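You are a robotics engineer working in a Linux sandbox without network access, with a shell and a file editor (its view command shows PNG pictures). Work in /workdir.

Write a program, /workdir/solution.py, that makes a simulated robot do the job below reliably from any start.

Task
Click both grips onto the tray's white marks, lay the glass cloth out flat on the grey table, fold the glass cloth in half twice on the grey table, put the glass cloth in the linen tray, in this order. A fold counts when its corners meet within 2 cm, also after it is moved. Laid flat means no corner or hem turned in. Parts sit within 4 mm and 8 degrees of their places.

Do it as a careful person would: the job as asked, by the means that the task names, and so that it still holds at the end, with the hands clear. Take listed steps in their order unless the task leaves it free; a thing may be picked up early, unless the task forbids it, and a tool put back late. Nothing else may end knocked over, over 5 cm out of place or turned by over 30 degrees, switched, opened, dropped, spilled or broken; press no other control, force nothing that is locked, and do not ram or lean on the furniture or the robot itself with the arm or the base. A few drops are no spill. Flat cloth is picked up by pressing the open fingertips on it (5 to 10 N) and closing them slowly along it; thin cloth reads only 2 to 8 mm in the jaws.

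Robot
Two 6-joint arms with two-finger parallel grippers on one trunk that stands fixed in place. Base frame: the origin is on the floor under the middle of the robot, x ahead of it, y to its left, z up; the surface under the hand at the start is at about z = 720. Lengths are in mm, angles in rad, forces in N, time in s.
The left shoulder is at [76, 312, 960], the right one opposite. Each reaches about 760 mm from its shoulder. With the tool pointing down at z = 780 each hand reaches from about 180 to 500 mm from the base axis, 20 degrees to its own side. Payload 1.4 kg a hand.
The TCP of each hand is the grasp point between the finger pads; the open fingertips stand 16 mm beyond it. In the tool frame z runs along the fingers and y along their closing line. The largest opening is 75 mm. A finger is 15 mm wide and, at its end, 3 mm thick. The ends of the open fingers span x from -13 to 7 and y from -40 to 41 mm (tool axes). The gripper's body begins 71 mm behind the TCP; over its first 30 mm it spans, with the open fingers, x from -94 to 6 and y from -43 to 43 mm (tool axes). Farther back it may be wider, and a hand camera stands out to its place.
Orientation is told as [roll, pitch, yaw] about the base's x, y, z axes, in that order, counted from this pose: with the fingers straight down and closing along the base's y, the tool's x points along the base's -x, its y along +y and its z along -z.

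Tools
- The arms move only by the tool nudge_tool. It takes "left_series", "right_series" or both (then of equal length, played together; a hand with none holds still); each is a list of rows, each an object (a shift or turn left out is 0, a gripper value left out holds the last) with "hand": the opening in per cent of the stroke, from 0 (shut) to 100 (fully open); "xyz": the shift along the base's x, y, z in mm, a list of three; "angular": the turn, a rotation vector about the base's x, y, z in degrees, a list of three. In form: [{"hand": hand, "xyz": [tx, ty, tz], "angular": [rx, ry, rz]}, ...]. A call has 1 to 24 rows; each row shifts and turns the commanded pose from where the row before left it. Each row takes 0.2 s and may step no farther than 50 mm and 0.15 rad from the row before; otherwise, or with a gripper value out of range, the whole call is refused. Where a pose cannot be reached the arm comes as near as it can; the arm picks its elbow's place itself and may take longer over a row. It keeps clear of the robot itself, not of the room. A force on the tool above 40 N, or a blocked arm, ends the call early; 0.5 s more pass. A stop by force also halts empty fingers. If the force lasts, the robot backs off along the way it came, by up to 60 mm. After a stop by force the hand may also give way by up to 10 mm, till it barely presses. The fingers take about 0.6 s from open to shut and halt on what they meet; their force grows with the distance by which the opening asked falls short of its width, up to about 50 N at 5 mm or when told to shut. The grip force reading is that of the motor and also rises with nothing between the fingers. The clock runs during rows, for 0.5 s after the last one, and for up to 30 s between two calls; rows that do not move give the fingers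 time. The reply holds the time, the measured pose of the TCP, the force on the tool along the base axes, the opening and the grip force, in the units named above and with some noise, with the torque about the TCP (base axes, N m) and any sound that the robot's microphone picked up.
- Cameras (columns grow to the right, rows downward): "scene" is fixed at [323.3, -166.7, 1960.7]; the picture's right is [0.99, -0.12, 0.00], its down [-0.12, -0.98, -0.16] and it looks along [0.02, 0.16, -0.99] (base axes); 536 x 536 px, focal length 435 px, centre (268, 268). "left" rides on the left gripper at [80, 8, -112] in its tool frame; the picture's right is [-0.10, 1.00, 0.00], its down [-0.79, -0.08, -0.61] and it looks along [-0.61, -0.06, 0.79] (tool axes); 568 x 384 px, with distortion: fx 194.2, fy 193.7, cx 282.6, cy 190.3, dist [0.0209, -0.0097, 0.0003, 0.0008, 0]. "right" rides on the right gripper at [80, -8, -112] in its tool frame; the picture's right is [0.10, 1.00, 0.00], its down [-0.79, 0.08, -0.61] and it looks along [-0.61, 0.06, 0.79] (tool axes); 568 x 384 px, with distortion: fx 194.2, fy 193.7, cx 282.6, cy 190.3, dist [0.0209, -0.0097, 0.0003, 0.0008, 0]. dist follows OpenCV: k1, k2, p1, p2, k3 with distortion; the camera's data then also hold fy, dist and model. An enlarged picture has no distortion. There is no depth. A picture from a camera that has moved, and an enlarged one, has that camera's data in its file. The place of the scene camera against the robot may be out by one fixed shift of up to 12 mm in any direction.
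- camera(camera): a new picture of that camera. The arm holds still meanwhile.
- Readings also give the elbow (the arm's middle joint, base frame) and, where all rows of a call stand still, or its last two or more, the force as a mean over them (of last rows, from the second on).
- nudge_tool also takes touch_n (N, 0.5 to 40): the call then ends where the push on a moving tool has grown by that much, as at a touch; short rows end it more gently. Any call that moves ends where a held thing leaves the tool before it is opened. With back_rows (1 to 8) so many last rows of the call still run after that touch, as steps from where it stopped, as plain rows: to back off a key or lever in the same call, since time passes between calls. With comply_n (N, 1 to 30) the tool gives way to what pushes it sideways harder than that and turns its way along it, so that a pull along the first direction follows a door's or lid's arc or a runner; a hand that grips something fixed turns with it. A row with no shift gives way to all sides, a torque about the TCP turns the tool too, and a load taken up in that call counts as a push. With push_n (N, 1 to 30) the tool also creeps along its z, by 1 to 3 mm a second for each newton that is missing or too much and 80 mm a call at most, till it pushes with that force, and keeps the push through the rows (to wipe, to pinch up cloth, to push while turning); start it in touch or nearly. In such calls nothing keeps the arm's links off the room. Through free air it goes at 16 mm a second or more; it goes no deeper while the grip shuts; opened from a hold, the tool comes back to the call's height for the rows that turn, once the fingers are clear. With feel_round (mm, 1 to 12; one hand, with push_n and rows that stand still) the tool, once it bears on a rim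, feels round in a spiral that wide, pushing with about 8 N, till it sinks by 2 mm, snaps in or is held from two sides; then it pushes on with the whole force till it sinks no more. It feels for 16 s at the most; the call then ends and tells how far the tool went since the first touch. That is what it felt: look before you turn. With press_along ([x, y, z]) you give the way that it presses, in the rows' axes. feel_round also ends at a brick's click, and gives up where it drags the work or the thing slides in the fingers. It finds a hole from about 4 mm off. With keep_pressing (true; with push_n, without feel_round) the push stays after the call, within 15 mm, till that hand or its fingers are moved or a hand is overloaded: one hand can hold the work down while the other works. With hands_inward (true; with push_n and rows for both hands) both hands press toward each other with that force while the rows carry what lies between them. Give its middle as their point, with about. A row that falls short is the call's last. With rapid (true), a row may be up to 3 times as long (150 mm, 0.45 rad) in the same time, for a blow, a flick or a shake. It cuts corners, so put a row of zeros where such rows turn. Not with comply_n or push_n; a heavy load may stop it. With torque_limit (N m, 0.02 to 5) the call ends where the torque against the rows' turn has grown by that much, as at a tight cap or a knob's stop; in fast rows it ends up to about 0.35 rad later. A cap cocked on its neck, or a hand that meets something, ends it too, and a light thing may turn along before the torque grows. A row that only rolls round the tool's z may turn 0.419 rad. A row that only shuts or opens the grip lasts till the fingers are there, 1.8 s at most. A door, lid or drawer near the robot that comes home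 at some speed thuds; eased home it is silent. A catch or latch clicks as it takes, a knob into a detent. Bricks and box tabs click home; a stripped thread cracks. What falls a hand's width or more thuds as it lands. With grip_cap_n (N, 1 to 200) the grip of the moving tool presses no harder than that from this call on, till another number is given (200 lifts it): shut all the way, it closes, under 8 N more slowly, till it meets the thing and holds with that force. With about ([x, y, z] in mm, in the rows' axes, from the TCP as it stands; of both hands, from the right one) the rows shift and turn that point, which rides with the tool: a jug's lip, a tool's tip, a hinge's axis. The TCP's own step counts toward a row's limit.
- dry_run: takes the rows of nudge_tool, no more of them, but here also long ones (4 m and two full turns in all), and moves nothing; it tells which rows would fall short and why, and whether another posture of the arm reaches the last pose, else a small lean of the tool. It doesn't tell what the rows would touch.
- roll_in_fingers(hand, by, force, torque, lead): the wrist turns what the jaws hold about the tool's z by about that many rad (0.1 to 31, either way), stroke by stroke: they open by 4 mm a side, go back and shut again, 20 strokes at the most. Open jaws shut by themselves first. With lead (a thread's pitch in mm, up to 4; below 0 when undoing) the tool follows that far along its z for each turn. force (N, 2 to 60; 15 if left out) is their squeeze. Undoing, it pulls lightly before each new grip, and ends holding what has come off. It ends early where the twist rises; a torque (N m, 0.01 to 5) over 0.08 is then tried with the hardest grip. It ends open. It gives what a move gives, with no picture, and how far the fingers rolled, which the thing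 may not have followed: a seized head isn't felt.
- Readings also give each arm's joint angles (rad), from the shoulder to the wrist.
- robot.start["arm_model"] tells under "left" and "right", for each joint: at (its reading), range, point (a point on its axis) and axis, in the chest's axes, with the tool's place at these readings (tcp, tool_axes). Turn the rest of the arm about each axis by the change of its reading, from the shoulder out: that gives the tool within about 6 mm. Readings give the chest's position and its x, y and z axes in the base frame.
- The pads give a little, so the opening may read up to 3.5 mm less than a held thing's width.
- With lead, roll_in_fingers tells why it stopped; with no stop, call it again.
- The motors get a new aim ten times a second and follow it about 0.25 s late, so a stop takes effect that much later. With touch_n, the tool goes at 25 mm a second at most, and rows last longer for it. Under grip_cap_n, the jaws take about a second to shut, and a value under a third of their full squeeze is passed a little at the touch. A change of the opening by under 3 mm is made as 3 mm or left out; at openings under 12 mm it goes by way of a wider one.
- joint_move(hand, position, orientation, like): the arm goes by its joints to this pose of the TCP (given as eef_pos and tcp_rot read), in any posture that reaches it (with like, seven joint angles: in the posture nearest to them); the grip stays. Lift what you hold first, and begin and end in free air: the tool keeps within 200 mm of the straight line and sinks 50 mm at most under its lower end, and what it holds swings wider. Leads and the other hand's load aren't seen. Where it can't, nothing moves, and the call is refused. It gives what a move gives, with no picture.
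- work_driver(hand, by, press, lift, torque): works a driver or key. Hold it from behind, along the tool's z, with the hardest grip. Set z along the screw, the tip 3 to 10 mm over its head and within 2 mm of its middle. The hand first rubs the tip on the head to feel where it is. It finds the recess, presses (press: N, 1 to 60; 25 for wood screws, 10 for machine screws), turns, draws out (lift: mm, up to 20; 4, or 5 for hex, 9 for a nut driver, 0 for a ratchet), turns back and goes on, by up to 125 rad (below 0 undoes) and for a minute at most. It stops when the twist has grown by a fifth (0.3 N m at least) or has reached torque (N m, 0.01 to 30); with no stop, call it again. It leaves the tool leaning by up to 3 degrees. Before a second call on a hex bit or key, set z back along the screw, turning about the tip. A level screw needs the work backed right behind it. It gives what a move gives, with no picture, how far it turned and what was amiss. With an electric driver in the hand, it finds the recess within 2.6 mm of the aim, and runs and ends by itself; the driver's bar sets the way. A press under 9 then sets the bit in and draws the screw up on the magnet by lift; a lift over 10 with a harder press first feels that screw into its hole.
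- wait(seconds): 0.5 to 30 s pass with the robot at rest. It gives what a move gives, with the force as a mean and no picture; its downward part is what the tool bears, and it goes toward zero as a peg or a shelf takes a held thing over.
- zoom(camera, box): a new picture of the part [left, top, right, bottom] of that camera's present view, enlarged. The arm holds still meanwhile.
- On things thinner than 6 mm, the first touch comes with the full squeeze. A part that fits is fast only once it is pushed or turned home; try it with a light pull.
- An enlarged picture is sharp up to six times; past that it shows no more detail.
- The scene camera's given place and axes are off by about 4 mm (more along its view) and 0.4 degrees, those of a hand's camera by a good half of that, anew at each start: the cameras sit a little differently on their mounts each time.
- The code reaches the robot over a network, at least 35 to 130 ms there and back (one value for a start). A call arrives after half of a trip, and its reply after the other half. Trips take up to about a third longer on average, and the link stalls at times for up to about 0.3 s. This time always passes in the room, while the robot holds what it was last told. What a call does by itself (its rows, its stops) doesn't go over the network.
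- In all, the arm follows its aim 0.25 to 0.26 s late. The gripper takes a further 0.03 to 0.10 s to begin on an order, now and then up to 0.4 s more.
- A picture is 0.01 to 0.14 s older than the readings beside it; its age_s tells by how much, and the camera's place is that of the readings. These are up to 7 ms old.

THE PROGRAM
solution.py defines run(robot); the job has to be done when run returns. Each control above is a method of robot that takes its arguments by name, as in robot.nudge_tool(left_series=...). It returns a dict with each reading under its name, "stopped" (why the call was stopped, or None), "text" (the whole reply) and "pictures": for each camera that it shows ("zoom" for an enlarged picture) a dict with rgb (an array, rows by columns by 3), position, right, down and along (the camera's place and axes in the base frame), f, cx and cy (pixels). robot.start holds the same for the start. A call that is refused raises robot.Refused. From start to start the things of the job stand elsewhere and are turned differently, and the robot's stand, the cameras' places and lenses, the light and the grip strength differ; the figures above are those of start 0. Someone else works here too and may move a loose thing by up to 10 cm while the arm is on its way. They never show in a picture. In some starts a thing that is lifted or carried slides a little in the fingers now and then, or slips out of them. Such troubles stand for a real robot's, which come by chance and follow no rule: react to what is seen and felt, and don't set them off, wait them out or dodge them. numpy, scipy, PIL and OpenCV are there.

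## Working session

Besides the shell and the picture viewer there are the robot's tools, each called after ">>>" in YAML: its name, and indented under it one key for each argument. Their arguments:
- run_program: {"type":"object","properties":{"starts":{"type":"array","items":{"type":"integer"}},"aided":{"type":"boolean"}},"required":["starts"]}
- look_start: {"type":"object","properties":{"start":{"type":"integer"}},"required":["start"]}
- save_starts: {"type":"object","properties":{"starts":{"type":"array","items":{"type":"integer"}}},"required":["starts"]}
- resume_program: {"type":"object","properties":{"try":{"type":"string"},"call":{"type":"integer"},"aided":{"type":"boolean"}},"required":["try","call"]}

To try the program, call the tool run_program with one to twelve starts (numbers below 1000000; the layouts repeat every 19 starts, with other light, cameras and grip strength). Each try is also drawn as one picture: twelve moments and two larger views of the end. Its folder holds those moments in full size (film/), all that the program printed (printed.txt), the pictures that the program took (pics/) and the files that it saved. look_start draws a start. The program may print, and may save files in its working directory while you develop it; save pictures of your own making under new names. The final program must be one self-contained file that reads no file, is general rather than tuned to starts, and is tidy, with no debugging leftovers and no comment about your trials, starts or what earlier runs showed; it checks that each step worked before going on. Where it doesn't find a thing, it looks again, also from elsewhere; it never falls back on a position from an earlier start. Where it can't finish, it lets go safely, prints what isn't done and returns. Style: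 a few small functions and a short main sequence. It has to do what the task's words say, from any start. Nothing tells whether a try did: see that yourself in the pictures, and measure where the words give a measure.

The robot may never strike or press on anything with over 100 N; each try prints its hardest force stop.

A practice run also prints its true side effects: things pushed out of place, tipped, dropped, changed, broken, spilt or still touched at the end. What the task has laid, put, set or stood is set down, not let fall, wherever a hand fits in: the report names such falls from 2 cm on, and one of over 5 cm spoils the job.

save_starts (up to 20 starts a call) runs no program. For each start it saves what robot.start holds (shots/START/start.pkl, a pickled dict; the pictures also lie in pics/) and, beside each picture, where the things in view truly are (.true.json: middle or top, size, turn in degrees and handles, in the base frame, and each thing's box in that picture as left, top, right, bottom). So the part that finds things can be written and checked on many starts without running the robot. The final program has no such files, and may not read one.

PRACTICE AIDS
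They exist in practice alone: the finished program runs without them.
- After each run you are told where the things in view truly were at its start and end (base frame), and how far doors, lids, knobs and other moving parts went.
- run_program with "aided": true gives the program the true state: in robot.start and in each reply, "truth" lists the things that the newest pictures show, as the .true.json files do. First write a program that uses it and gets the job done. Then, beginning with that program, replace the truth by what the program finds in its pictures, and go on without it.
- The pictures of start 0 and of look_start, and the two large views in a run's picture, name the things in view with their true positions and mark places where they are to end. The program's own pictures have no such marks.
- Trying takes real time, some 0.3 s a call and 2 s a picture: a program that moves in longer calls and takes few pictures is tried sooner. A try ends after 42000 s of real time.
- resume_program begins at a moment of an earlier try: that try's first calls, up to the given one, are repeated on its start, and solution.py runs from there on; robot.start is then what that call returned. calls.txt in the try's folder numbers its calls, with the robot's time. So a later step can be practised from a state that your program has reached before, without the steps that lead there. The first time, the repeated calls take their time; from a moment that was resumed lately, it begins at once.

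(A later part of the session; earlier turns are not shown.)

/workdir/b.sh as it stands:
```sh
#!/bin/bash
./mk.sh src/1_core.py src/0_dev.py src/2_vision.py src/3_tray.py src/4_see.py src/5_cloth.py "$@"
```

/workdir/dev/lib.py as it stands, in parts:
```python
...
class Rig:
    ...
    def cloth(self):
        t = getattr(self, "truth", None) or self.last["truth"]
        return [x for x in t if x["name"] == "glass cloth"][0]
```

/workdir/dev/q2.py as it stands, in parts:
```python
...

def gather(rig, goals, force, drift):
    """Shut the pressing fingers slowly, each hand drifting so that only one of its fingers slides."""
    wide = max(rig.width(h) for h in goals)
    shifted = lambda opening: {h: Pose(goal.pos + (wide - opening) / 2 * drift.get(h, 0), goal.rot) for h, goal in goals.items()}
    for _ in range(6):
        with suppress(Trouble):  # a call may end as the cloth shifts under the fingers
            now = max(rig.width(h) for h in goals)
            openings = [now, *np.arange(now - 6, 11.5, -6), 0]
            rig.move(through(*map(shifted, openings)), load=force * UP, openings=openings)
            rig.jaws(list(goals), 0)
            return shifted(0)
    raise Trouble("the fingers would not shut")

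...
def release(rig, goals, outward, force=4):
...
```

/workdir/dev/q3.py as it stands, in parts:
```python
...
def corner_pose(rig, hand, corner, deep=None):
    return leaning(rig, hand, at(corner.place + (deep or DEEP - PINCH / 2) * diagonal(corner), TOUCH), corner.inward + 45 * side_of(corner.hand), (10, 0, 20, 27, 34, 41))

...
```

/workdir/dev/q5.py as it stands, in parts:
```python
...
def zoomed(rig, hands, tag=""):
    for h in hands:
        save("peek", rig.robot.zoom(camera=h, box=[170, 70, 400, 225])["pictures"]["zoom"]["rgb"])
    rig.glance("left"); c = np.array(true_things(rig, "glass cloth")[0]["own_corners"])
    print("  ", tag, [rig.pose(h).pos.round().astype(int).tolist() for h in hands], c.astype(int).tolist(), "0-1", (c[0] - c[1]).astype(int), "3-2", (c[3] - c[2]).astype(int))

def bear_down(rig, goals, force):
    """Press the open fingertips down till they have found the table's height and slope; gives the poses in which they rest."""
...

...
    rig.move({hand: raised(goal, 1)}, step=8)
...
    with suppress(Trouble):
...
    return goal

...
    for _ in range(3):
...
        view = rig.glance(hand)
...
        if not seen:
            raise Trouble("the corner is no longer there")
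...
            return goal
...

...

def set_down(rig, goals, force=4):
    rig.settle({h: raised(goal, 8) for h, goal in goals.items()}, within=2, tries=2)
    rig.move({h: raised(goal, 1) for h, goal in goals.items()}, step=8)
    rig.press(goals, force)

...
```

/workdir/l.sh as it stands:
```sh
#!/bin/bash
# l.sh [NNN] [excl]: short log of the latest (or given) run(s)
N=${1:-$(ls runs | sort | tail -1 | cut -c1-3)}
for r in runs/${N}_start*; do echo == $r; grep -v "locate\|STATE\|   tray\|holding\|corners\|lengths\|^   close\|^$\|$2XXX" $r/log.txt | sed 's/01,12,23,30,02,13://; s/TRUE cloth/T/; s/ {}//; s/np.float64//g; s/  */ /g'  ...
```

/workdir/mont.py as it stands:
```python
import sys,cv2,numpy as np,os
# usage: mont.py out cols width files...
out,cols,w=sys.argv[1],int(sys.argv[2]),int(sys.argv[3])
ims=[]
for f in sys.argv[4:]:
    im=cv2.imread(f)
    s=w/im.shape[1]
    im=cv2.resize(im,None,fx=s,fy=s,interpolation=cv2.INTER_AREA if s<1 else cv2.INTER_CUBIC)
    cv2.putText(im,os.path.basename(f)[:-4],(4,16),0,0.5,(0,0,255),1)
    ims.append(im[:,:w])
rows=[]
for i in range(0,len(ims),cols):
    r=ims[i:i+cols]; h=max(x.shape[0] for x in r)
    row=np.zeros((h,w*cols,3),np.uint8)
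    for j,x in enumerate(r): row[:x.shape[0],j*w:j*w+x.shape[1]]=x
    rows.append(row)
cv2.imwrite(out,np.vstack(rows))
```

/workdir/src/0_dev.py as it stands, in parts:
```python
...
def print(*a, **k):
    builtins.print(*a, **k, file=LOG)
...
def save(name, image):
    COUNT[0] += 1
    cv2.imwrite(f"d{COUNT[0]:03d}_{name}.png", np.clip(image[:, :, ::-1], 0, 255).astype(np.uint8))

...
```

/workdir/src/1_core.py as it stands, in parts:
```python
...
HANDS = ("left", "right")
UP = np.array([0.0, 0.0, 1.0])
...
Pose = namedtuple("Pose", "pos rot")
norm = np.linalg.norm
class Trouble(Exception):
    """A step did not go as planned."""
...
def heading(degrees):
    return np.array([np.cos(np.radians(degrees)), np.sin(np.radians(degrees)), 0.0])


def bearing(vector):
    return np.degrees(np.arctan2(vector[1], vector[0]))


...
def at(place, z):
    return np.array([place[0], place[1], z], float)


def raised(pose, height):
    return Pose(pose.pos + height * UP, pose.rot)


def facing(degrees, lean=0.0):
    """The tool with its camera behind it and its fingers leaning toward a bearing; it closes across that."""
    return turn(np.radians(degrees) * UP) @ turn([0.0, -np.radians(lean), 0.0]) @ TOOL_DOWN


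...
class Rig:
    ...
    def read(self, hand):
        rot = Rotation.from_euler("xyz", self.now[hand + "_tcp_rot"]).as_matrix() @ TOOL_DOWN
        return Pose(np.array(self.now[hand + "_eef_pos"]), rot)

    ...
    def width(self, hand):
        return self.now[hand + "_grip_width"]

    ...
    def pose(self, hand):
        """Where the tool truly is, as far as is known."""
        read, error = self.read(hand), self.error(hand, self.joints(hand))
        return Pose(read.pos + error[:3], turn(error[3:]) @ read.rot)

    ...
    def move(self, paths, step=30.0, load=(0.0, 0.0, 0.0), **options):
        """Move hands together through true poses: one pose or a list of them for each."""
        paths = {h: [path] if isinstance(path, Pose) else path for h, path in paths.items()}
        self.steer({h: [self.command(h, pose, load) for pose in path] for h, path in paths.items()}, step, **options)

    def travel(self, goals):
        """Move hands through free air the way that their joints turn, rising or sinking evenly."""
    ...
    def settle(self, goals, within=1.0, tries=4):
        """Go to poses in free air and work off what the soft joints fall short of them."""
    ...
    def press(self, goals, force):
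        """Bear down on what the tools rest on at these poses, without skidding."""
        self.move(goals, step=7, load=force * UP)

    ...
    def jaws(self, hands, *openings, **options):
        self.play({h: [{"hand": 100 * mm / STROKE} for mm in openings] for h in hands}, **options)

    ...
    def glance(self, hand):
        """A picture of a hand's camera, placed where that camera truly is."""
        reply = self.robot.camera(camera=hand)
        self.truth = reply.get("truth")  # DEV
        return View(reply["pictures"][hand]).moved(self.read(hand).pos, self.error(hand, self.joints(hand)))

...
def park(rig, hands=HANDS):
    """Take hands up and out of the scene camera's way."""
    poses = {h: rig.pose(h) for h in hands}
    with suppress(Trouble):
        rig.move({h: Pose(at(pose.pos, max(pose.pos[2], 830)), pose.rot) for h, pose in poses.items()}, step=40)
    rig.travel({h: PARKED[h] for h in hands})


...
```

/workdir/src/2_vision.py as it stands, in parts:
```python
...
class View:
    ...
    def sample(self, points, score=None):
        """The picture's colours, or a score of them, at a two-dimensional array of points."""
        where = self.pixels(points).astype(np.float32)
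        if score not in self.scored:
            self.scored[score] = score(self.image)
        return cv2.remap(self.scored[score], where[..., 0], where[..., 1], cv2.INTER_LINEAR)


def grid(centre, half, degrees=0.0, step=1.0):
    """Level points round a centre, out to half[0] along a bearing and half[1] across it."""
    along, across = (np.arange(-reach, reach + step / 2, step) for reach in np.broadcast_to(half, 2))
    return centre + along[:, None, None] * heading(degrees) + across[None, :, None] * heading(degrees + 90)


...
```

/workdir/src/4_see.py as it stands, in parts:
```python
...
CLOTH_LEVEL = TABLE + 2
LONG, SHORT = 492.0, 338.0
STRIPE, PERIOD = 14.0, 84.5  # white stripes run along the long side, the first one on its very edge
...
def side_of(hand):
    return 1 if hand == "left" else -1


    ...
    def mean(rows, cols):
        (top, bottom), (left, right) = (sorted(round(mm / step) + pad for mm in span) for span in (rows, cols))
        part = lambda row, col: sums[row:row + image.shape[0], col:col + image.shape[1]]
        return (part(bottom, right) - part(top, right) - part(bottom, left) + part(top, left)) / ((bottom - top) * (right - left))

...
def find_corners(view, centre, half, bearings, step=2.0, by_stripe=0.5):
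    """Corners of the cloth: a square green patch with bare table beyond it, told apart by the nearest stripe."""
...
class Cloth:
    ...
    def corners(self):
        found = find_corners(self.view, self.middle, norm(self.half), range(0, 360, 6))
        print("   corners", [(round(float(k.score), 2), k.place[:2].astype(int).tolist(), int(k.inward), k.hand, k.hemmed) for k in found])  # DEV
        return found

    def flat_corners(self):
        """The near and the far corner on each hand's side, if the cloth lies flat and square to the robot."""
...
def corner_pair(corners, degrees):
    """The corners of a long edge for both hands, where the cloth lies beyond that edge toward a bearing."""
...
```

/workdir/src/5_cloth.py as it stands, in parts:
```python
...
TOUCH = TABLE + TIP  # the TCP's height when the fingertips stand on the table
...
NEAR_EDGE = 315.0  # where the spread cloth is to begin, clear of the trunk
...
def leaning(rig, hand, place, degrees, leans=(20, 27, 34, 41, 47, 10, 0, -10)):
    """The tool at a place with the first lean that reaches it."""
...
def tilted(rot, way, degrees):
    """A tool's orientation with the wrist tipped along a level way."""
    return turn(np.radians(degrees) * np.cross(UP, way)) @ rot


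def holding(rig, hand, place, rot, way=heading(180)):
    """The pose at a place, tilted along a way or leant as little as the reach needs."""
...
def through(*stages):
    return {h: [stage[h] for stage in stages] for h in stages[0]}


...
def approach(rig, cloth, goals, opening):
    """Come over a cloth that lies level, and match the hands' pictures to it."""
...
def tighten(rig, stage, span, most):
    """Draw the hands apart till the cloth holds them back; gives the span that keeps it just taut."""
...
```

>>> resume_program:
  try: "064_start12"
  call: 164
  aided: true

```text
start 12: the program ran to its end; ended at 239 s after 41 calls; force stops 0; side effects: none; picture: runs/074_start12/film.png
truly, at the start (base frame, mm): linen tray middle [499.0, 259.0, 740.0], turned -95.0 degrees; tray grip middle [451.0, 283.0, 736.0], turned -95.0 degrees; tray grip middle [547.0, 234.0, 736.0], turned -95.0 degrees; glass cloth middle [539.0, -268.0, 738.0], its own corners [[484.0, -154.0, 721.0], [626.0, -178.0, 721.0], [532.0, -300.0, 743.0], [375.0, -360.0, 722.0]], 30% lying open; grey table top [647.0, -61.0, 720.0], turned -90.0 degrees; linen tray top [499.0, 259.0, 725.0], turned -5.0 degrees
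truly, at the end (base frame, mm): linen tray middle [490.0, 266.0, 740.0], turned -94.0 degrees; tray grip middle [328.0, 278.0, 759.0], turned -95.0 degrees; tray grip middle [653.0, 253.0, 759.0], turned -94.0 degrees; glass cloth middle [537.0, -164.0, 723.0], its own corners [[450.0, 60.0, 721.0], [500.0, 97.0, 721.0], [417.0, -386.0, 721.0], [492.0, -400.0, 722.0]], 52% lying open; grey table top [647.0, -61.0, 720.0], turned -90.0 degrees; linen tray top [490.0, 266.0, 725.0], turned -4.0 degrees
FAILED IndexError('list index out of range')
```

```bash
cd /workdir && ./l.sh 073 "felt\|starts\|free"; ./l.sh 074 "felt\|starts\|free"; python3 mont.py m.png 6 270 $(for r in 073_start9 074_start12; do ls runs/$r/d*.png | grep "peek\|cloth" | awk '{a[NR]=$0} END{print a[1],a[2],a[3],a[4]; for(i=NR-4;i<=NR;i++) print a[i]}'; done)
```

```text
== runs/073_start9
 T [[321, 63, 726], [646, 68, 721], [640, -426, 721], [320, -416, 722]] 0.96 732.0 [325.1 494. 320.2 479. 583.9 583.6]
 pinch left off [1. 6.4 0.4] tilt [1.1] F 13.3 w 2.4
 pinch right off [ 0.7 -9.5 0.3] tilt [-2.] F 10.9 w 2.2
 widths [2.4, 1.9]
 pinched [[320, 24, 756], [306, -378, 759]] [[316, 24, 737], [643, 64, 721], [628, -432, 721], [319, -380, 731]] 0-1 [-327 -40 16] 3-2 [-309 52 10]
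 span 438.0 417.7
 hang [] [[315, -26, 1041], [369, 41, 774], [364, -448, 761], [327, -414, 1033]] 0-1 [-54 -67 267] 3-2 [-37 34 272]
 touch [] [[521, -22, 966], [516, 47, 721], [513, -443, 721], [536, -407, 962]] 0-1 [ 5 -69 245] 3-2 [ 23 36 241]
 away [] [[672, 0, 803], [515, 45, 721], [516, -443, 723], [678, -420, 801]] 0-1 [157 -45 82] 3-2 [162 23 78]
 free left [(0.95, [500.1, 43.6], -3, 'left', False)]
 free right [(0.93, [497.0, -459.7], 6, 'right', False)]
 look [] [[509, 3, 787], [514, 45, 721], [517, -444, 723], [519, -417, 780]] 0-1 [ -5 -42 66] 3-2 [ 2 27 57]
 free left [(0.99, [499.7, 45.2], -3, 'left', False)]
 free right [(0.94, [497.4, -458.2], 6, 'right', False)]
 look [] [[500, 4, 771], [514, 45, 721], [517, -444, 723], [514, -416, 757]] 0-1 [-14 -41 50] 3-2 [-3 28 34]
 down [[512, 3, 738], [513, -418, 738]] [[505, 7, 721], [514, 45, 721], [521, -445, 723], [529, -420, 723]] 0-1 [ -9 -38 0] 3-2 [ 8 25 0]
 gaps {'left': -6.0, 'right': (3.0)}
 down [[520, 5, 738], [510, -417, 738]] [[514, 9, 722], [514, 46, 721], [520, -444, 725], [527, -419, 723]] 0-1 [ 0 -37 1] 3-2 [ 7 25 -2]
 gaps {'left': (9.0), 'right': (3.0)}
 down [[515, 4, 738], [511, -417, 738]] [[509, 9, 722], [513, 46, 721], [516, -443, 723], [528, -419, 723]] 0-1 [ -4 -37 1] 3-2 [12 24 0]
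 gaps {'left': (4.5), 'right': (4.5)}
 opened [[516, 18, 738], [510, -432, 738]] [[515, 40, 727], [514, 43, 721], [517, -459, 721], [527, -451, 721]] 0-1 [ 1 -3 6] 3-2 [10 8 0]
 T [[511, 41, 722], [512, 43, 721], [516, -455, 721], [522, -450, 724]] 0.47 744.0 [ 2.4 498. 8.4 491.1 496. 493.1]
 box (array([ 578.5, -203.7, 722. ]), [503.3600158691406, 135.11862182617188], 88.83323669433594)
== runs/074_start12
 T [[317, 104, 721], [642, 94, 722], [645, -395, 721], [328, -380, 721]] 0.99 734.0 [325.2 489. 317.4 484.1 597.1 568.6]
 pinch left off [-0.9 3.2 0.4] tilt [0.6] F 12.5 w 2.2
 pinch right off [ 1.3 -9.9 -0.2] tilt [-2.1] F 12.4 w 1.6
 widths [2.2, 1.2]
 pinched [[324, 72, 760], [323, -313, 759]] [[315, 62, 741], [637, 99, 721], [638, -394, 721], [330, -345, 721]] 0-1 [-322 -37 20] 3-2 [-308 49 0]
 span 426.0 406.3
 hang [] [[307, 14, 1048], [332, 87, 773], [335, -389, 727], [306, -386, 1025]] 0-1 [-25 -73 275] 3-2 [-29 3 298]
 touch [] [[514, 12, 974], [502, 98, 721], [417, -385, 722], [511, -387, 951]] 0-1 [ 12 -86 253] 3-2 [ 94 -2 229]
 away [] [[657, 23, 815], [500, 99, 721], [420, -384, 721], [660, -399, 800]] 0-1 [157 -76 94] 3-2 [240 -15 79]
 free left [(0.99, [495.4, 109.9], -12, 'left', False)]
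 free right []
t recent call last):
 File "solution.py", line 1286, in run
 TESTS(rig)
 ~~~~~^^^^^
 File "solution.py", line 1280, in <lambda>
 TESTS = lambda rig: lay_fold(rig, Cloth(rig), min(-60, find_tray(rig).right_edge() - 310))
 ~~~~~~~~^^^^^^^^^^^^^^^^^^^^^^^^^^^^^^^^^^^^^^^^^^^^^^^^^^^^^^^^^^^^^^
 File "solution.py", line 1257, in lay_fold
 free = look({h: np.array([430, middle + side_of(h) * LONG / 2, CLOTH_LEVEL]) for h in HANDS}, 80)
 File "solution.py", line 1254, in look
 free[h] = seen[0].place
 ~~~~^^^
IndexError: list index out of range
 T [[450, 60, 721], [500, 97, 721], [417, -386, 721], [492, -400, 722]] 0.52 739.0 [ 62.2 490.1 76.3 461.9 447.2 497.1]
 box (array([ 535. , -143.7, 722. ]), [508.7373046875, 184.77320861816406], 83.88910675048828)
```

View /workdir/m.png

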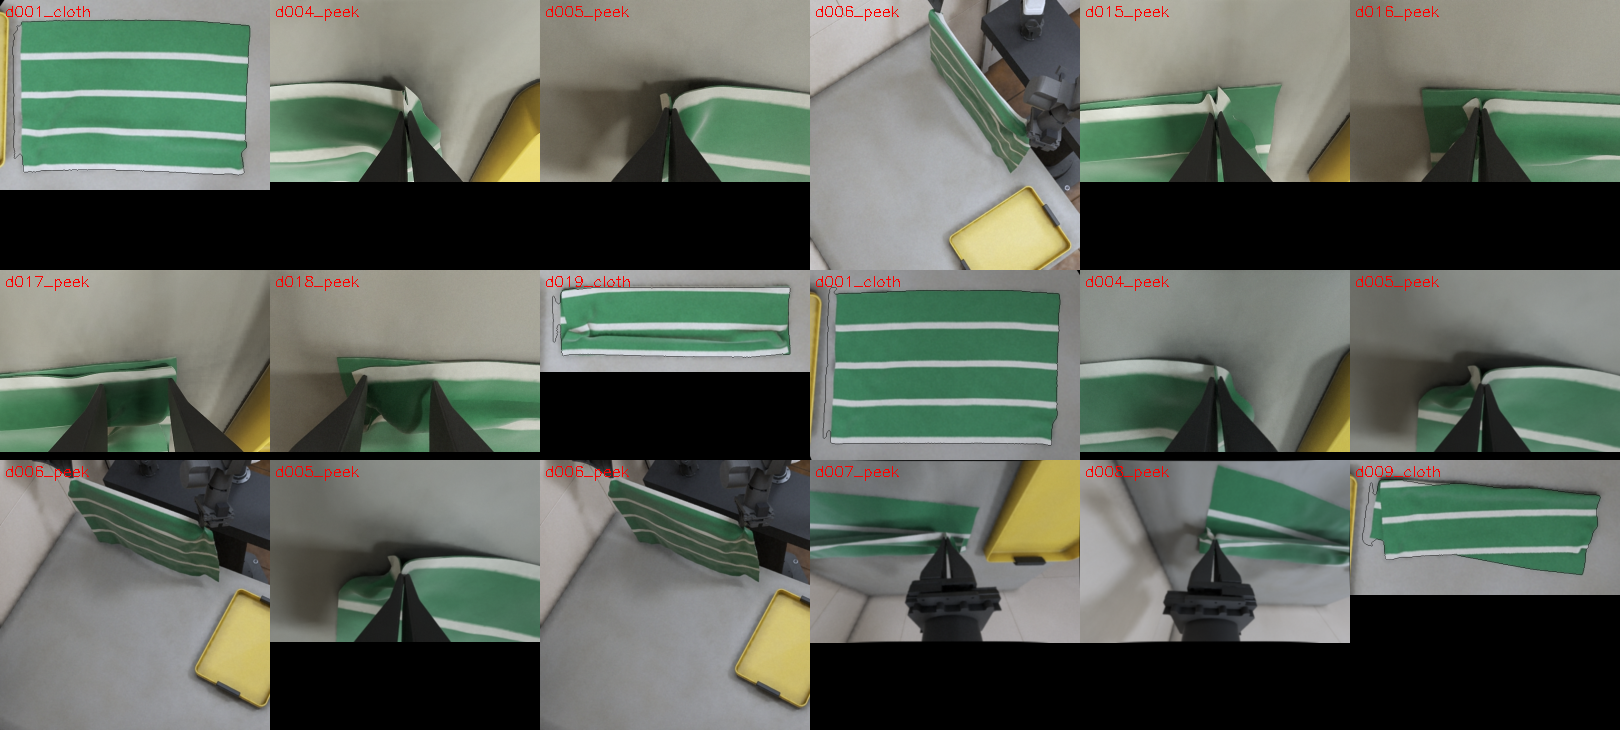

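```bash
cd /workdir
python3 - <<'E'
s = open("dev/q2.py").read()
head = s[s.index("def zoomed"):s.index("def gather(")]
open("dev/q5.py", "w").write('''PINCH = 50.0
INSET = (40.0, 12.0)
SPAN = LONG - 2 * INSET[0] - PINCH
''' + head + '''
def pinch(rig, hand, goal, force=10):
    rig.settle({hand: raised(goal, 9)}, within=1.1)
    rig.move({hand: raised(goal, 1)}, step=8)
    goal = bear_down(rig, {hand: goal}, force + 2)[hand]
    gather(rig, {hand: goal}, force)
    print("   pinch", hand, "off", rig.pose(hand).pos - goal.pos, "tilt", np.degrees([rig.pose(hand).rot[2, 1]]), "F", rig.now[hand + "_contact_force"][2], "w", rig.width(hand))  # DEV
    with suppress(Trouble):
        rig.move({hand: [goal, raised(goal, 18)]}, step=15)
    zoomed(rig, [hand], f"pinched {rig.width(hand)}")  # DEV
    return goal

def take_corner(rig, hand, corner):
    """Pinch up the hem next to a corner, after a close look at it."""
    rig.jaws([hand], PINCH)
    rig.travel({hand: raised(corner_pose(rig, hand, corner), 90)})
    for _ in range(3):
        rig.move({hand: raised(corner_pose(rig, hand, corner), 55)})
        view = rig.glance(hand)
        seen = find_corners(view, corner.place, 90, corner.inward + np.arange(-15, 16, 3), step=1.0, by_stripe=0)
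        print("   near", hand, [(round(float(k.score), 2), (k.place - corner.place)[:2].round(1).tolist(), int(k.inward), k.hand, k.hemmed) for k in seen]); save("close", view.image)  # DEV
        seen = [other for other in seen if other[3:] == corner[3:] and norm(other.place - corner.place) < 50]
        if not seen:
            raise Trouble("the corner is no longer there")
        corner = seen[0]
        goal = pinch(rig, hand, corner_pose(rig, hand, corner))
        if 1.3 < rig.width(hand) < 3.2:
            return goal
        set_down(rig, {hand: goal})
        smooth_out(rig, {hand: goal}, {hand: side_of(corner.hand) * heading(corner.inward + 90)})
    raise Trouble("a corner would not be pinched")

def take_corners(rig, corners):
    first = take_corner(rig, "right", corners["right"])
    rig.move({"right": Pose(first.pos + 45 * heading(corners["right"].inward + 90) + 15 * UP, first.rot)}, step=15)
    take_corner(rig, "left", corners["left"])

def set_down(rig, goals, force=4):
    rig.settle({h: raised(goal, 8) for h, goal in goals.items()}, within=2, tries=2)
    rig.move({h: raised(goal, 1) for h, goal in goals.items()}, step=8)
    rig.press(goals, force)

def smooth_out(rig, goals, outward, force=4):
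    openings = np.array([14, 23, 32, 41, PINCH])
    rig.move({h: [Pose(goal.pos + w / 2 * outward[h], goal.rot) for w in openings] for h, goal in goals.items()}, load=force * UP, openings=openings)
    zoomed(rig, goals, "opened")
    rig.move({h: [raised(rig.pose(h), height) for height in (0, 45)] for h in goals}, step=12)

def hem_gap(view, place, line):
    """How far the lower layer's green edge shows from under the white hem."""
    green = (view.sample(grid(at(place, CLOTH_LEVEL + 1), (45, 8), line, 0.5), greenness) > 0).mean(1) > 0.5
    starts = np.nonzero(green[1:] & ~green[:-1])[0] / 2
    print("      starts", starts - 45)
    return starts[1] - STRIPE - starts[0] if len(starts) > 1 else -4.0

def free_edge(rig, middle):
    """The ends of the edge that has been laid down nearest to the robot, as judged by its middle part."""
    points = grid(np.array([470.0, middle, CLOTH_LEVEL]), (170, 110), step=2)
    view = rig.look(points[85, 55], 260); save("peek", view.image)
    green = view.sample(points, greenness) > 0
    edge = points[green.argmax(0), np.arange(green.shape[1])][green.any(0)]
    line = np.polyfit(edge[:, 1], edge[:, 0], 1)
    return {h: np.array([np.polyval(line, y), y, CLOTH_LEVEL]) for h in HANDS for y in [middle + side_of(h) * LONG / 2]}

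def lay_fold(rig, cloth, middle):
    held = corner_pair(cloth.corners(), 0)
    take_corners(rig, held)
    def both(x, height, pitch, splay, span):
        return {h: holding(rig, h, np.array([x, middle + side_of(h) * span / 2, TOUCH + height]), tilted(facing(splay * side_of(h)), heading(180), pitch)) for h in HANDS}
    span = SPAN - 20
    rig.move(through(both(380, 170, 15, 20, span), both(390, 325, 22, 50, span), both(305, 325, 18, 50, span)), step=22)
    span = tighten(rig, lambda span: both(305, 325, 18, 50, span), span, LONG - 20)
    zoomed(rig, [], "hang"); save("peek", rig.look((450, middle), 400).image)
    rig.move(through(both(315, 305, 18, 50, span), both(500, 240, 22, 50, span)), step=25); zoomed(rig, [], "touch")
    rig.move(through(both(590, 165, 28, 40, span), both(640, 105, 32, 30, span)), step=18); zoomed(rig, [], "away")
    free = free_edge(rig, middle); print("   edge", free)
    def look(guesses, half):
        free = {}
        for h in HANDS:
            view = rig.glance(h); save("peek", view.image)
            seen = [k for k in find_corners(view, guesses[h], half, np.arange(-18, 19, 3), step=1.0, by_stripe=0) if k.hand == h and k.hemmed != held[h].hemmed]
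            print("   free", h, [(round(float(k.score), 2), k.place[:2].round(1).tolist(), int(k.inward), k.hand, k.hemmed) for k in seen])
            free[h] = seen[0].place
        return free
    def over(forward, height, splay=0, lean=15):
        line = bearing(free["left"] - free["right"]) - 90
        centre = (free["left"] + free["right"]) / 2
        forward = forward if isinstance(forward, dict) else dict.fromkeys(HANDS, forward)
        return {h: holding(rig, h, at(centre + forward[h] * heading(line) + side_of(h) * span / 2 * heading(line + 90), TOUCH + height), facing(line + splay * side_of(h), lean)) for h in HANDS}
    rig.move(through(over(110, 95, 30), over(55, 65, 30, 5)), step=15)
    free = look(free, 60)
    zoomed(rig, [], "look")
    line = bearing(free["left"] - free["right"]) - 90
    forward = dict.fromkeys(HANDS, INSET[1] + 2)
    for tries in range(3):
        rig.move(over({h: forward[h] + 6 for h in HANDS}, 35), step=15)
        goals = over(forward, 1)
        set_down(rig, goals); zoomed(rig, goals, "down")
        gaps = {h: hem_gap(rig.glance(h), rig.pose(h).pos - 22 * side_of(h) * heading(line + 90), line) for h in HANDS}
        print("   gaps", gaps)
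        if all(-1 <= gap < 8 for gap in gaps.values()) or tries == 2:
            break
        rig.move({h: raised(goal, 30) for h, goal in goals.items()}, step=15)
        forward = {h: forward[h] - gaps[h] + 3 for h in HANDS}
    free = {h: np.array([NEAR_EDGE, middle + side_of(h) * LONG / 2, 0]) for h in HANDS}
    goals = over(INSET[1], 1)
    rig.move(goals, step=10, load=4 * UP); zoomed(rig, goals, "slid")
    smooth_out(rig, goals, {h: side_of(h) * heading(90) for h in HANDS})
    park(rig)
''')
E
./x4.py q5 "lambda rig: lay_fold(rig, Cloth(rig), min(-60, find_tray(rig).right_edge() - 310))" 064_start3:4 064_start9:4 064_start12:3
cat > m2.sh <<'E'
#!/bin/bash
# m2.sh cols width pattern RUN... : montage of the dev pictures of several runs
c=$1; w=$2; p=$3; shift 3
python3 mont.py m.png $c $w $(for r in "$@"; do ls runs/${r}_start*/d*.png | grep "$p"; done)
E
chmod +x m2.sh
```

```text
064_start3 resume at ['188', '216.8', 's', 'nudge_tool']
064_start9 resume at ['215', '290.6', 's', 'nudge_tool']
064_start12 resume at ['164', '196.7', 's', 'nudge_tool']
built
```

>>> resume_program:
  try: "064_start12"
  call: 164
  aided: true

```text
start 12: the program ran to its end; ended at 286 s after 94 calls; force stops 0; side effects: none; picture: runs/075_start12/film.png
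truly, at the start (base frame, mm): linen tray middle [499.0, 259.0, 740.0], turned -95.0 degrees; tray grip middle [451.0, 283.0, 736.0], turned -95.0 degrees; tray grip middle [547.0, 234.0, 736.0], turned -95.0 degrees; glass cloth middle [539.0, -268.0, 738.0], its own corners [[484.0, -154.0, 721.0], [626.0, -178.0, 721.0], [532.0, -300.0, 743.0], [375.0, -360.0, 722.0]], 30% lying open; grey table top [647.0, -61.0, 720.0], turned -90.0 degrees; linen tray top [499.0, 259.0, 725.0], turned -5.0 degrees
truly, at the end (base frame, mm): linen tray middle [490.0, 266.0, 740.0], turned -94.0 degrees; tray grip middle [328.0, 278.0, 759.0], turned -95.0 degrees; tray grip middle [653.0, 253.0, 759.0], turned -94.0 degrees; glass cloth middle [409.0, -174.0, 723.0], its own corners [[327.0, 56.0, 722.0], [329.0, 76.0, 721.0], [331.0, -423.0, 722.0], [353.0, -366.0, 722.0]], 50% lying open; grey table top [647.0, -61.0, 720.0], turned -90.0 degrees; linen tray top [490.0, 266.0, 725.0], turned -4.0 degrees
```

```bash
cd /workdir && ./l.sh "" "felt\|starts"; ./m2.sh 6 270 "peek\|cloth" 075
```

```text
== runs/075_start12
 T [[317, 104, 721], [642, 94, 722], [645, -395, 721], [328, -380, 721]] 0.99 734.0 [325.2 489. 317.4 484.1 597.1 568.6]
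 near right [(0.87, [4.2, -3.9], 9, 'right', True)]
 pinch right off [ 1.1 -1.8 -0. ] tilt [-0.9] F 11.3 w 2.2
 pinched 1.9 [[322, -320, 753]] [[303, 87, 721], [635, 90, 722], [639, -402, 721], [328, -357, 721]] 0-1 [-332 -3 -1] 3-2 [-311 45 0]
 near left [(0.97, [-13.5, -21.5], 0, 'left', True)]
 pinch left off [ 0.2 -3.2 -0. ] tilt [0.1] F 12.4 w 5.9
 pinched 2.2 [[310, 63, 750]] [[301, 63, 721], [629, 96, 721], [628, -397, 721], [327, -319, 724]] 0-1 [-328 -33 0] 3-2 [-301 78 3]
 span 390.0 372.2
 hang [] [[291, 3, 1027], [336, 51, 760], [306, -426, 758], [298, -363, 1020]] 0-1 [-45 -48 267] 3-2 [ -8 63 262]
 touch [] [[487, 3, 945], [448, 61, 721], [422, -428, 721], [496, -361, 934]] 0-1 [ 39 -58 224] 3-2 [ 74 67 213]
 away [] [[634, 15, 813], [448, 61, 721], [432, -428, 724], [639, -364, 804]] 0-1 [186 -46 92] 3-2 [207 64 80]
 edge {'left': array([508.3, 83.5, 722. ]), 'right': array([ 382.8, -408.5, 722. ])}
 free left [(0.86, [465.4, 56.9], 9, 'left', False)]
 free right [(0.95, [402.7, -420.1], -3, 'right', False)]
 look [] [[541, -2, 769], [467, 49, 721], [401, -437, 724], [441, -374, 757]] 0-1 [ 74 -51 48] 3-2 [40 63 33]
 down [[471, 3, 738], [423, -371, 738]] [[469, 10, 722], [468, 46, 721], [396, -443, 724], [429, -411, 722]] 0-1 [ 1 -36 1] 3-2 [33 32 -2]
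 starts [-21.5 2. ]
 starts [-27.5 4.5]
 gaps {'left': (9.5), 'right': (18.0)}
 down [[466, 5, 738], [410, -369, 738]] [[462, 11, 722], [467, 46, 721], [390, -443, 724], [418, -401, 721]] 0-1 [ -5 -35 1] 3-2 [28 42 -3]
 starts [-17. 2.]
 starts [-19.5 5. ]
 gaps {'left': (5.0), 'right': (10.5)}
 down [[463, 4, 738], [401, -367, 738]] [[460, 11, 722], [463, 46, 721], [387, -443, 727], [418, -390, 721]] 0-1 [ -3 -35 1] 3-2 [31 53 -6]
 starts [-20. 0.]
 starts [-13.5 6.5]
 gaps {'left': (6.0), 'right': (6.0)}
 slid [[339, 17, 739], [343, -356, 738]] [[336, 23, 722], [335, 59, 721], [337, -435, 721], [362, -381, 722]] 0-1 [ 1 -36 1] 3-2 [25 54 1]
 opened [[333, 32, 739], [335, -368, 737]] [[329, 56, 721], [331, 79, 721], [333, -424, 720], [354, -366, 722]] 0-1 [ -2 -23 0] 3-2 [21 58 2]
 T [[327, 56, 722], [329, 76, 721], [331, -423, 722], [353, -366, 722]] 0.5 744.0 [ 20.1 499. 61.1 422.8 479. 442.7]
 box (array([ 412.5, -155.5, 722. ]), [503.0, 167.0], -90.0)
```

View /workdir/m.png

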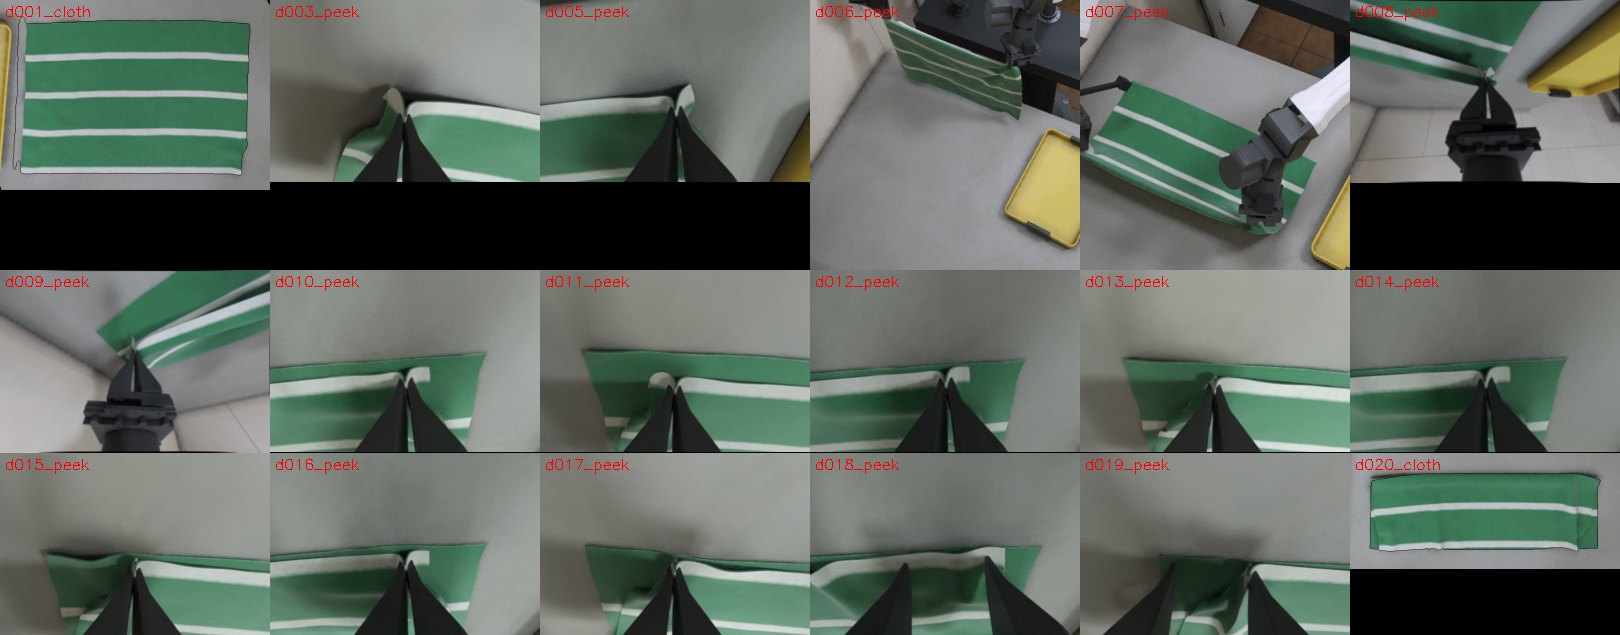

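```bash
cd /workdir
python3 - <<'E'
s = open("dev/q2.py").read()
head = s[s.index("def zoomed"):s.index("def gather(")]
open("dev/q6.py", "w").write('''OPEN = 48.0
''' + head + '''
def stripe_border(view, place, line):
    """How far ahead of a place the green gives way to the middle stripe."""
    green = (view.sample(grid(at(place, CLOTH_LEVEL - 1), (20, 6), line, 0.25), greenness) > 0).mean(1) > 0.5
    ends = np.nonzero(green[:-1] & ~green[1:])[0] / 4 - 20
    return ends[0] if len(ends) else np.nan

def middle_fold(rig, cloth, middle, bias=0.0):
    flat = cloth.flat_corners()
    ends = {h: flat[h].mean(0) for h in HANDS}
    line = bearing(ends["left"] - ends["right"]) - 90
    goals = {h: leaning(rig, h, at(ends[h] - 14 * side_of(h) * heading(line + 90), TOUCH), line - 90 * side_of(h), (10, 0, 20)) for h in HANDS}
    approach(rig, cloth, goals, OPEN)
    rig.settle({h: raised(goal, 9) for h, goal in goals.items()}, within=1.1)
    offs = {h: stripe_border(rig.glance(h), goal.pos, line) for h, goal in goals.items()}
    print("   border", offs)
    goals = {h: Pose(goal.pos + (offs[h] + bias) * heading(line), goal.rot) for h, goal in goals.items()}
    rig.settle({h: raised(goal, 7) for h, goal in goals.items()}, within=1.0)
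    rig.move({h: raised(goal, 1) for h, goal in goals.items()}, step=8)
    goals = bear_down(rig, goals, 12)
    print("   border pressed", {h: stripe_border(rig.glance(h), rig.pose(h).pos, line) for h in HANDS}); zoomed(rig, goals, "pressed")
    gather(rig, goals, 10)
    for h in goals: print("   pinch", h, "off", rig.pose(h).pos - goals[h].pos, "tilt", np.degrees([rig.pose(h).rot[2, 1]]), "w", rig.width(h))  # DEV
    rig.move({h: [goal, raised(goal, 25)] for h, goal in goals.items()}, step=15)
    zoomed(rig, goals, f"pinched {[rig.width(h) for h in HANDS]}")
    span = norm(goals["left"].pos - goals["right"].pos) + 4
    def both(x, height):
        return {h: holding(rig, h, np.array([x, middle + side_of(h) * span / 2, TOUCH + height]), facing(-90 * side_of(h), 10)) for h in HANDS}
    end = 510
    rig.move(through(both(460, 185), both(end - 230, 175)), step=20); zoomed(rig, goals, "hang")
    rig.move(through(both(end - 195, 135), both(end - 145, 122)), step=15); zoomed(rig, [], "wipe")
    rig.move(through(both(end - 90, 75), both(end - 16, 20), both(end, 9)), step=15); zoomed(rig, [], "laid")
    release(rig, both(end, 3), dict.fromkeys(HANDS, heading(0)), 24)
''')
E
./x4.py q6 "lambda rig: middle_fold(rig, Cloth(rig), min(-60, find_tray(rig).right_edge() - 300))" 064_start3:4 064_start9:4 064_start12:3
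```

```text
064_start3 resume at ['188', '216.8', 's', 'nudge_tool']
064_start9 resume at ['215', '290.6', 's', 'nudge_tool']
064_start12 resume at ['164', '196.7', 's', 'nudge_tool']
built
```

>>> resume_program:
  try: "064_start12"
  call: 164
  aided: true

```text
start 12: the program ran to its end; ended at 248 s after 53 calls; force stops 0; side effects: none; picture: runs/076_start12/film.png
truly, at the start (base frame, mm): linen tray middle [499.0, 259.0, 740.0], turned -95.0 degrees; tray grip middle [451.0, 283.0, 736.0], turned -95.0 degrees; tray grip middle [547.0, 234.0, 736.0], turned -95.0 degrees; glass cloth middle [539.0, -268.0, 738.0], its own corners [[484.0, -154.0, 721.0], [626.0, -178.0, 721.0], [532.0, -300.0, 743.0], [375.0, -360.0, 722.0]], 30% lying open; grey table top [647.0, -61.0, 720.0], turned -90.0 degrees; linen tray top [499.0, 259.0, 725.0], turned -5.0 degrees
truly, at the end (base frame, mm): linen tray middle [490.0, 266.0, 740.0], turned -94.0 degrees; tray grip middle [328.0, 278.0, 759.0], turned -95.0 degrees; tray grip middle [653.0, 253.0, 759.0], turned -94.0 degrees; glass cloth middle [437.0, -177.0, 722.0], its own corners [[366.0, 74.0, 721.0], [377.0, 72.0, 721.0], [357.0, -424.0, 721.0], [358.0, -416.0, 732.0]], 51% lying open; grey table top [647.0, -61.0, 720.0], turned -90.0 degrees; linen tray top [490.0, 266.0, 725.0], turned -4.0 degrees
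```

```bash
cd /workdir && ./l.sh "" "starts"; ./m2.sh 4 400 "peek\|cloth" 076
```

```text
== runs/076_start12
 T [[317, 104, 721], [642, 94, 722], [645, -395, 721], [328, -380, 721]] 0.99 734.0 [325.2 489. 317.4 484.1 597.1 568.6]
 flat? [480.9 331.5 489.1 327.3] [598.2 574. ] 0.976
 border {'left': (2.5), 'right': (0.5)}
 felt [((-2.3), (0.62)), ((-3.2), (-0.66))] [15.7, 17.0]
 felt [((-0.6), (0.33)), ((-0.7), (-0.06))] [13.6, 15.2]
 border pressed {'left': (-0.25), 'right': (1.75)}
 pressed [[484, 102, 737], [479, -352, 737]] [[317, 104, 721], [642, 94, 722], [645, -395, 721], [328, -380, 721]] 0-1 [-325 10 -1] 3-2 [-317 15 0]
 pinch left off [ 1. -0.3 0.7] tilt [0.] w 3.4
 pinch right off [ 3.8 -1. 0.5] tilt [-0.4] w 2.5
 pinched [2.2, 2.5] [[483, 103, 755], [478, -352, 758]] [[333, 106, 721], [628, 96, 721], [619, -399, 721], [335, -388, 728]] 0-1 [-295 10 0] 3-2 [-284 11 7]
 hang [[281, 76, 908], [281, -381, 911]] [[281, 73, 737], [304, 67, 742], [293, -423, 747], [280, -419, 753]] 0-1 [-23 6 -5] 3-2 [-13 4 6]
 wipe [] [[302, 67, 723], [333, 64, 721], [328, -417, 721], [295, -411, 721]] 0-1 [-31 3 2] 3-2 [-33 6 0]
 laid [] [[367, 74, 721], [377, 72, 721], [357, -424, 721], [359, -416, 732]] 0-1 [-10 2 0] 3-2 [ 2 8 11]
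 note: 243.7 ["left hand out of reach, approached as far as the arm can: row 1 (row 1: the arm can't take that pose from this posture; short by 18.0 mm and 0.0 rad)"]
 T [[366, 74, 721], [377, 72, 721], [357, -424, 721], [358, -416, 732]] 0.51 735.0 [ 11.2 496.4 13.6 490.2 498.1 488.5]
 box (array([ 444.7, -158.7, 722. ]), [500.13653564453125, 155.60679626464844], 88.1566390991211)
```

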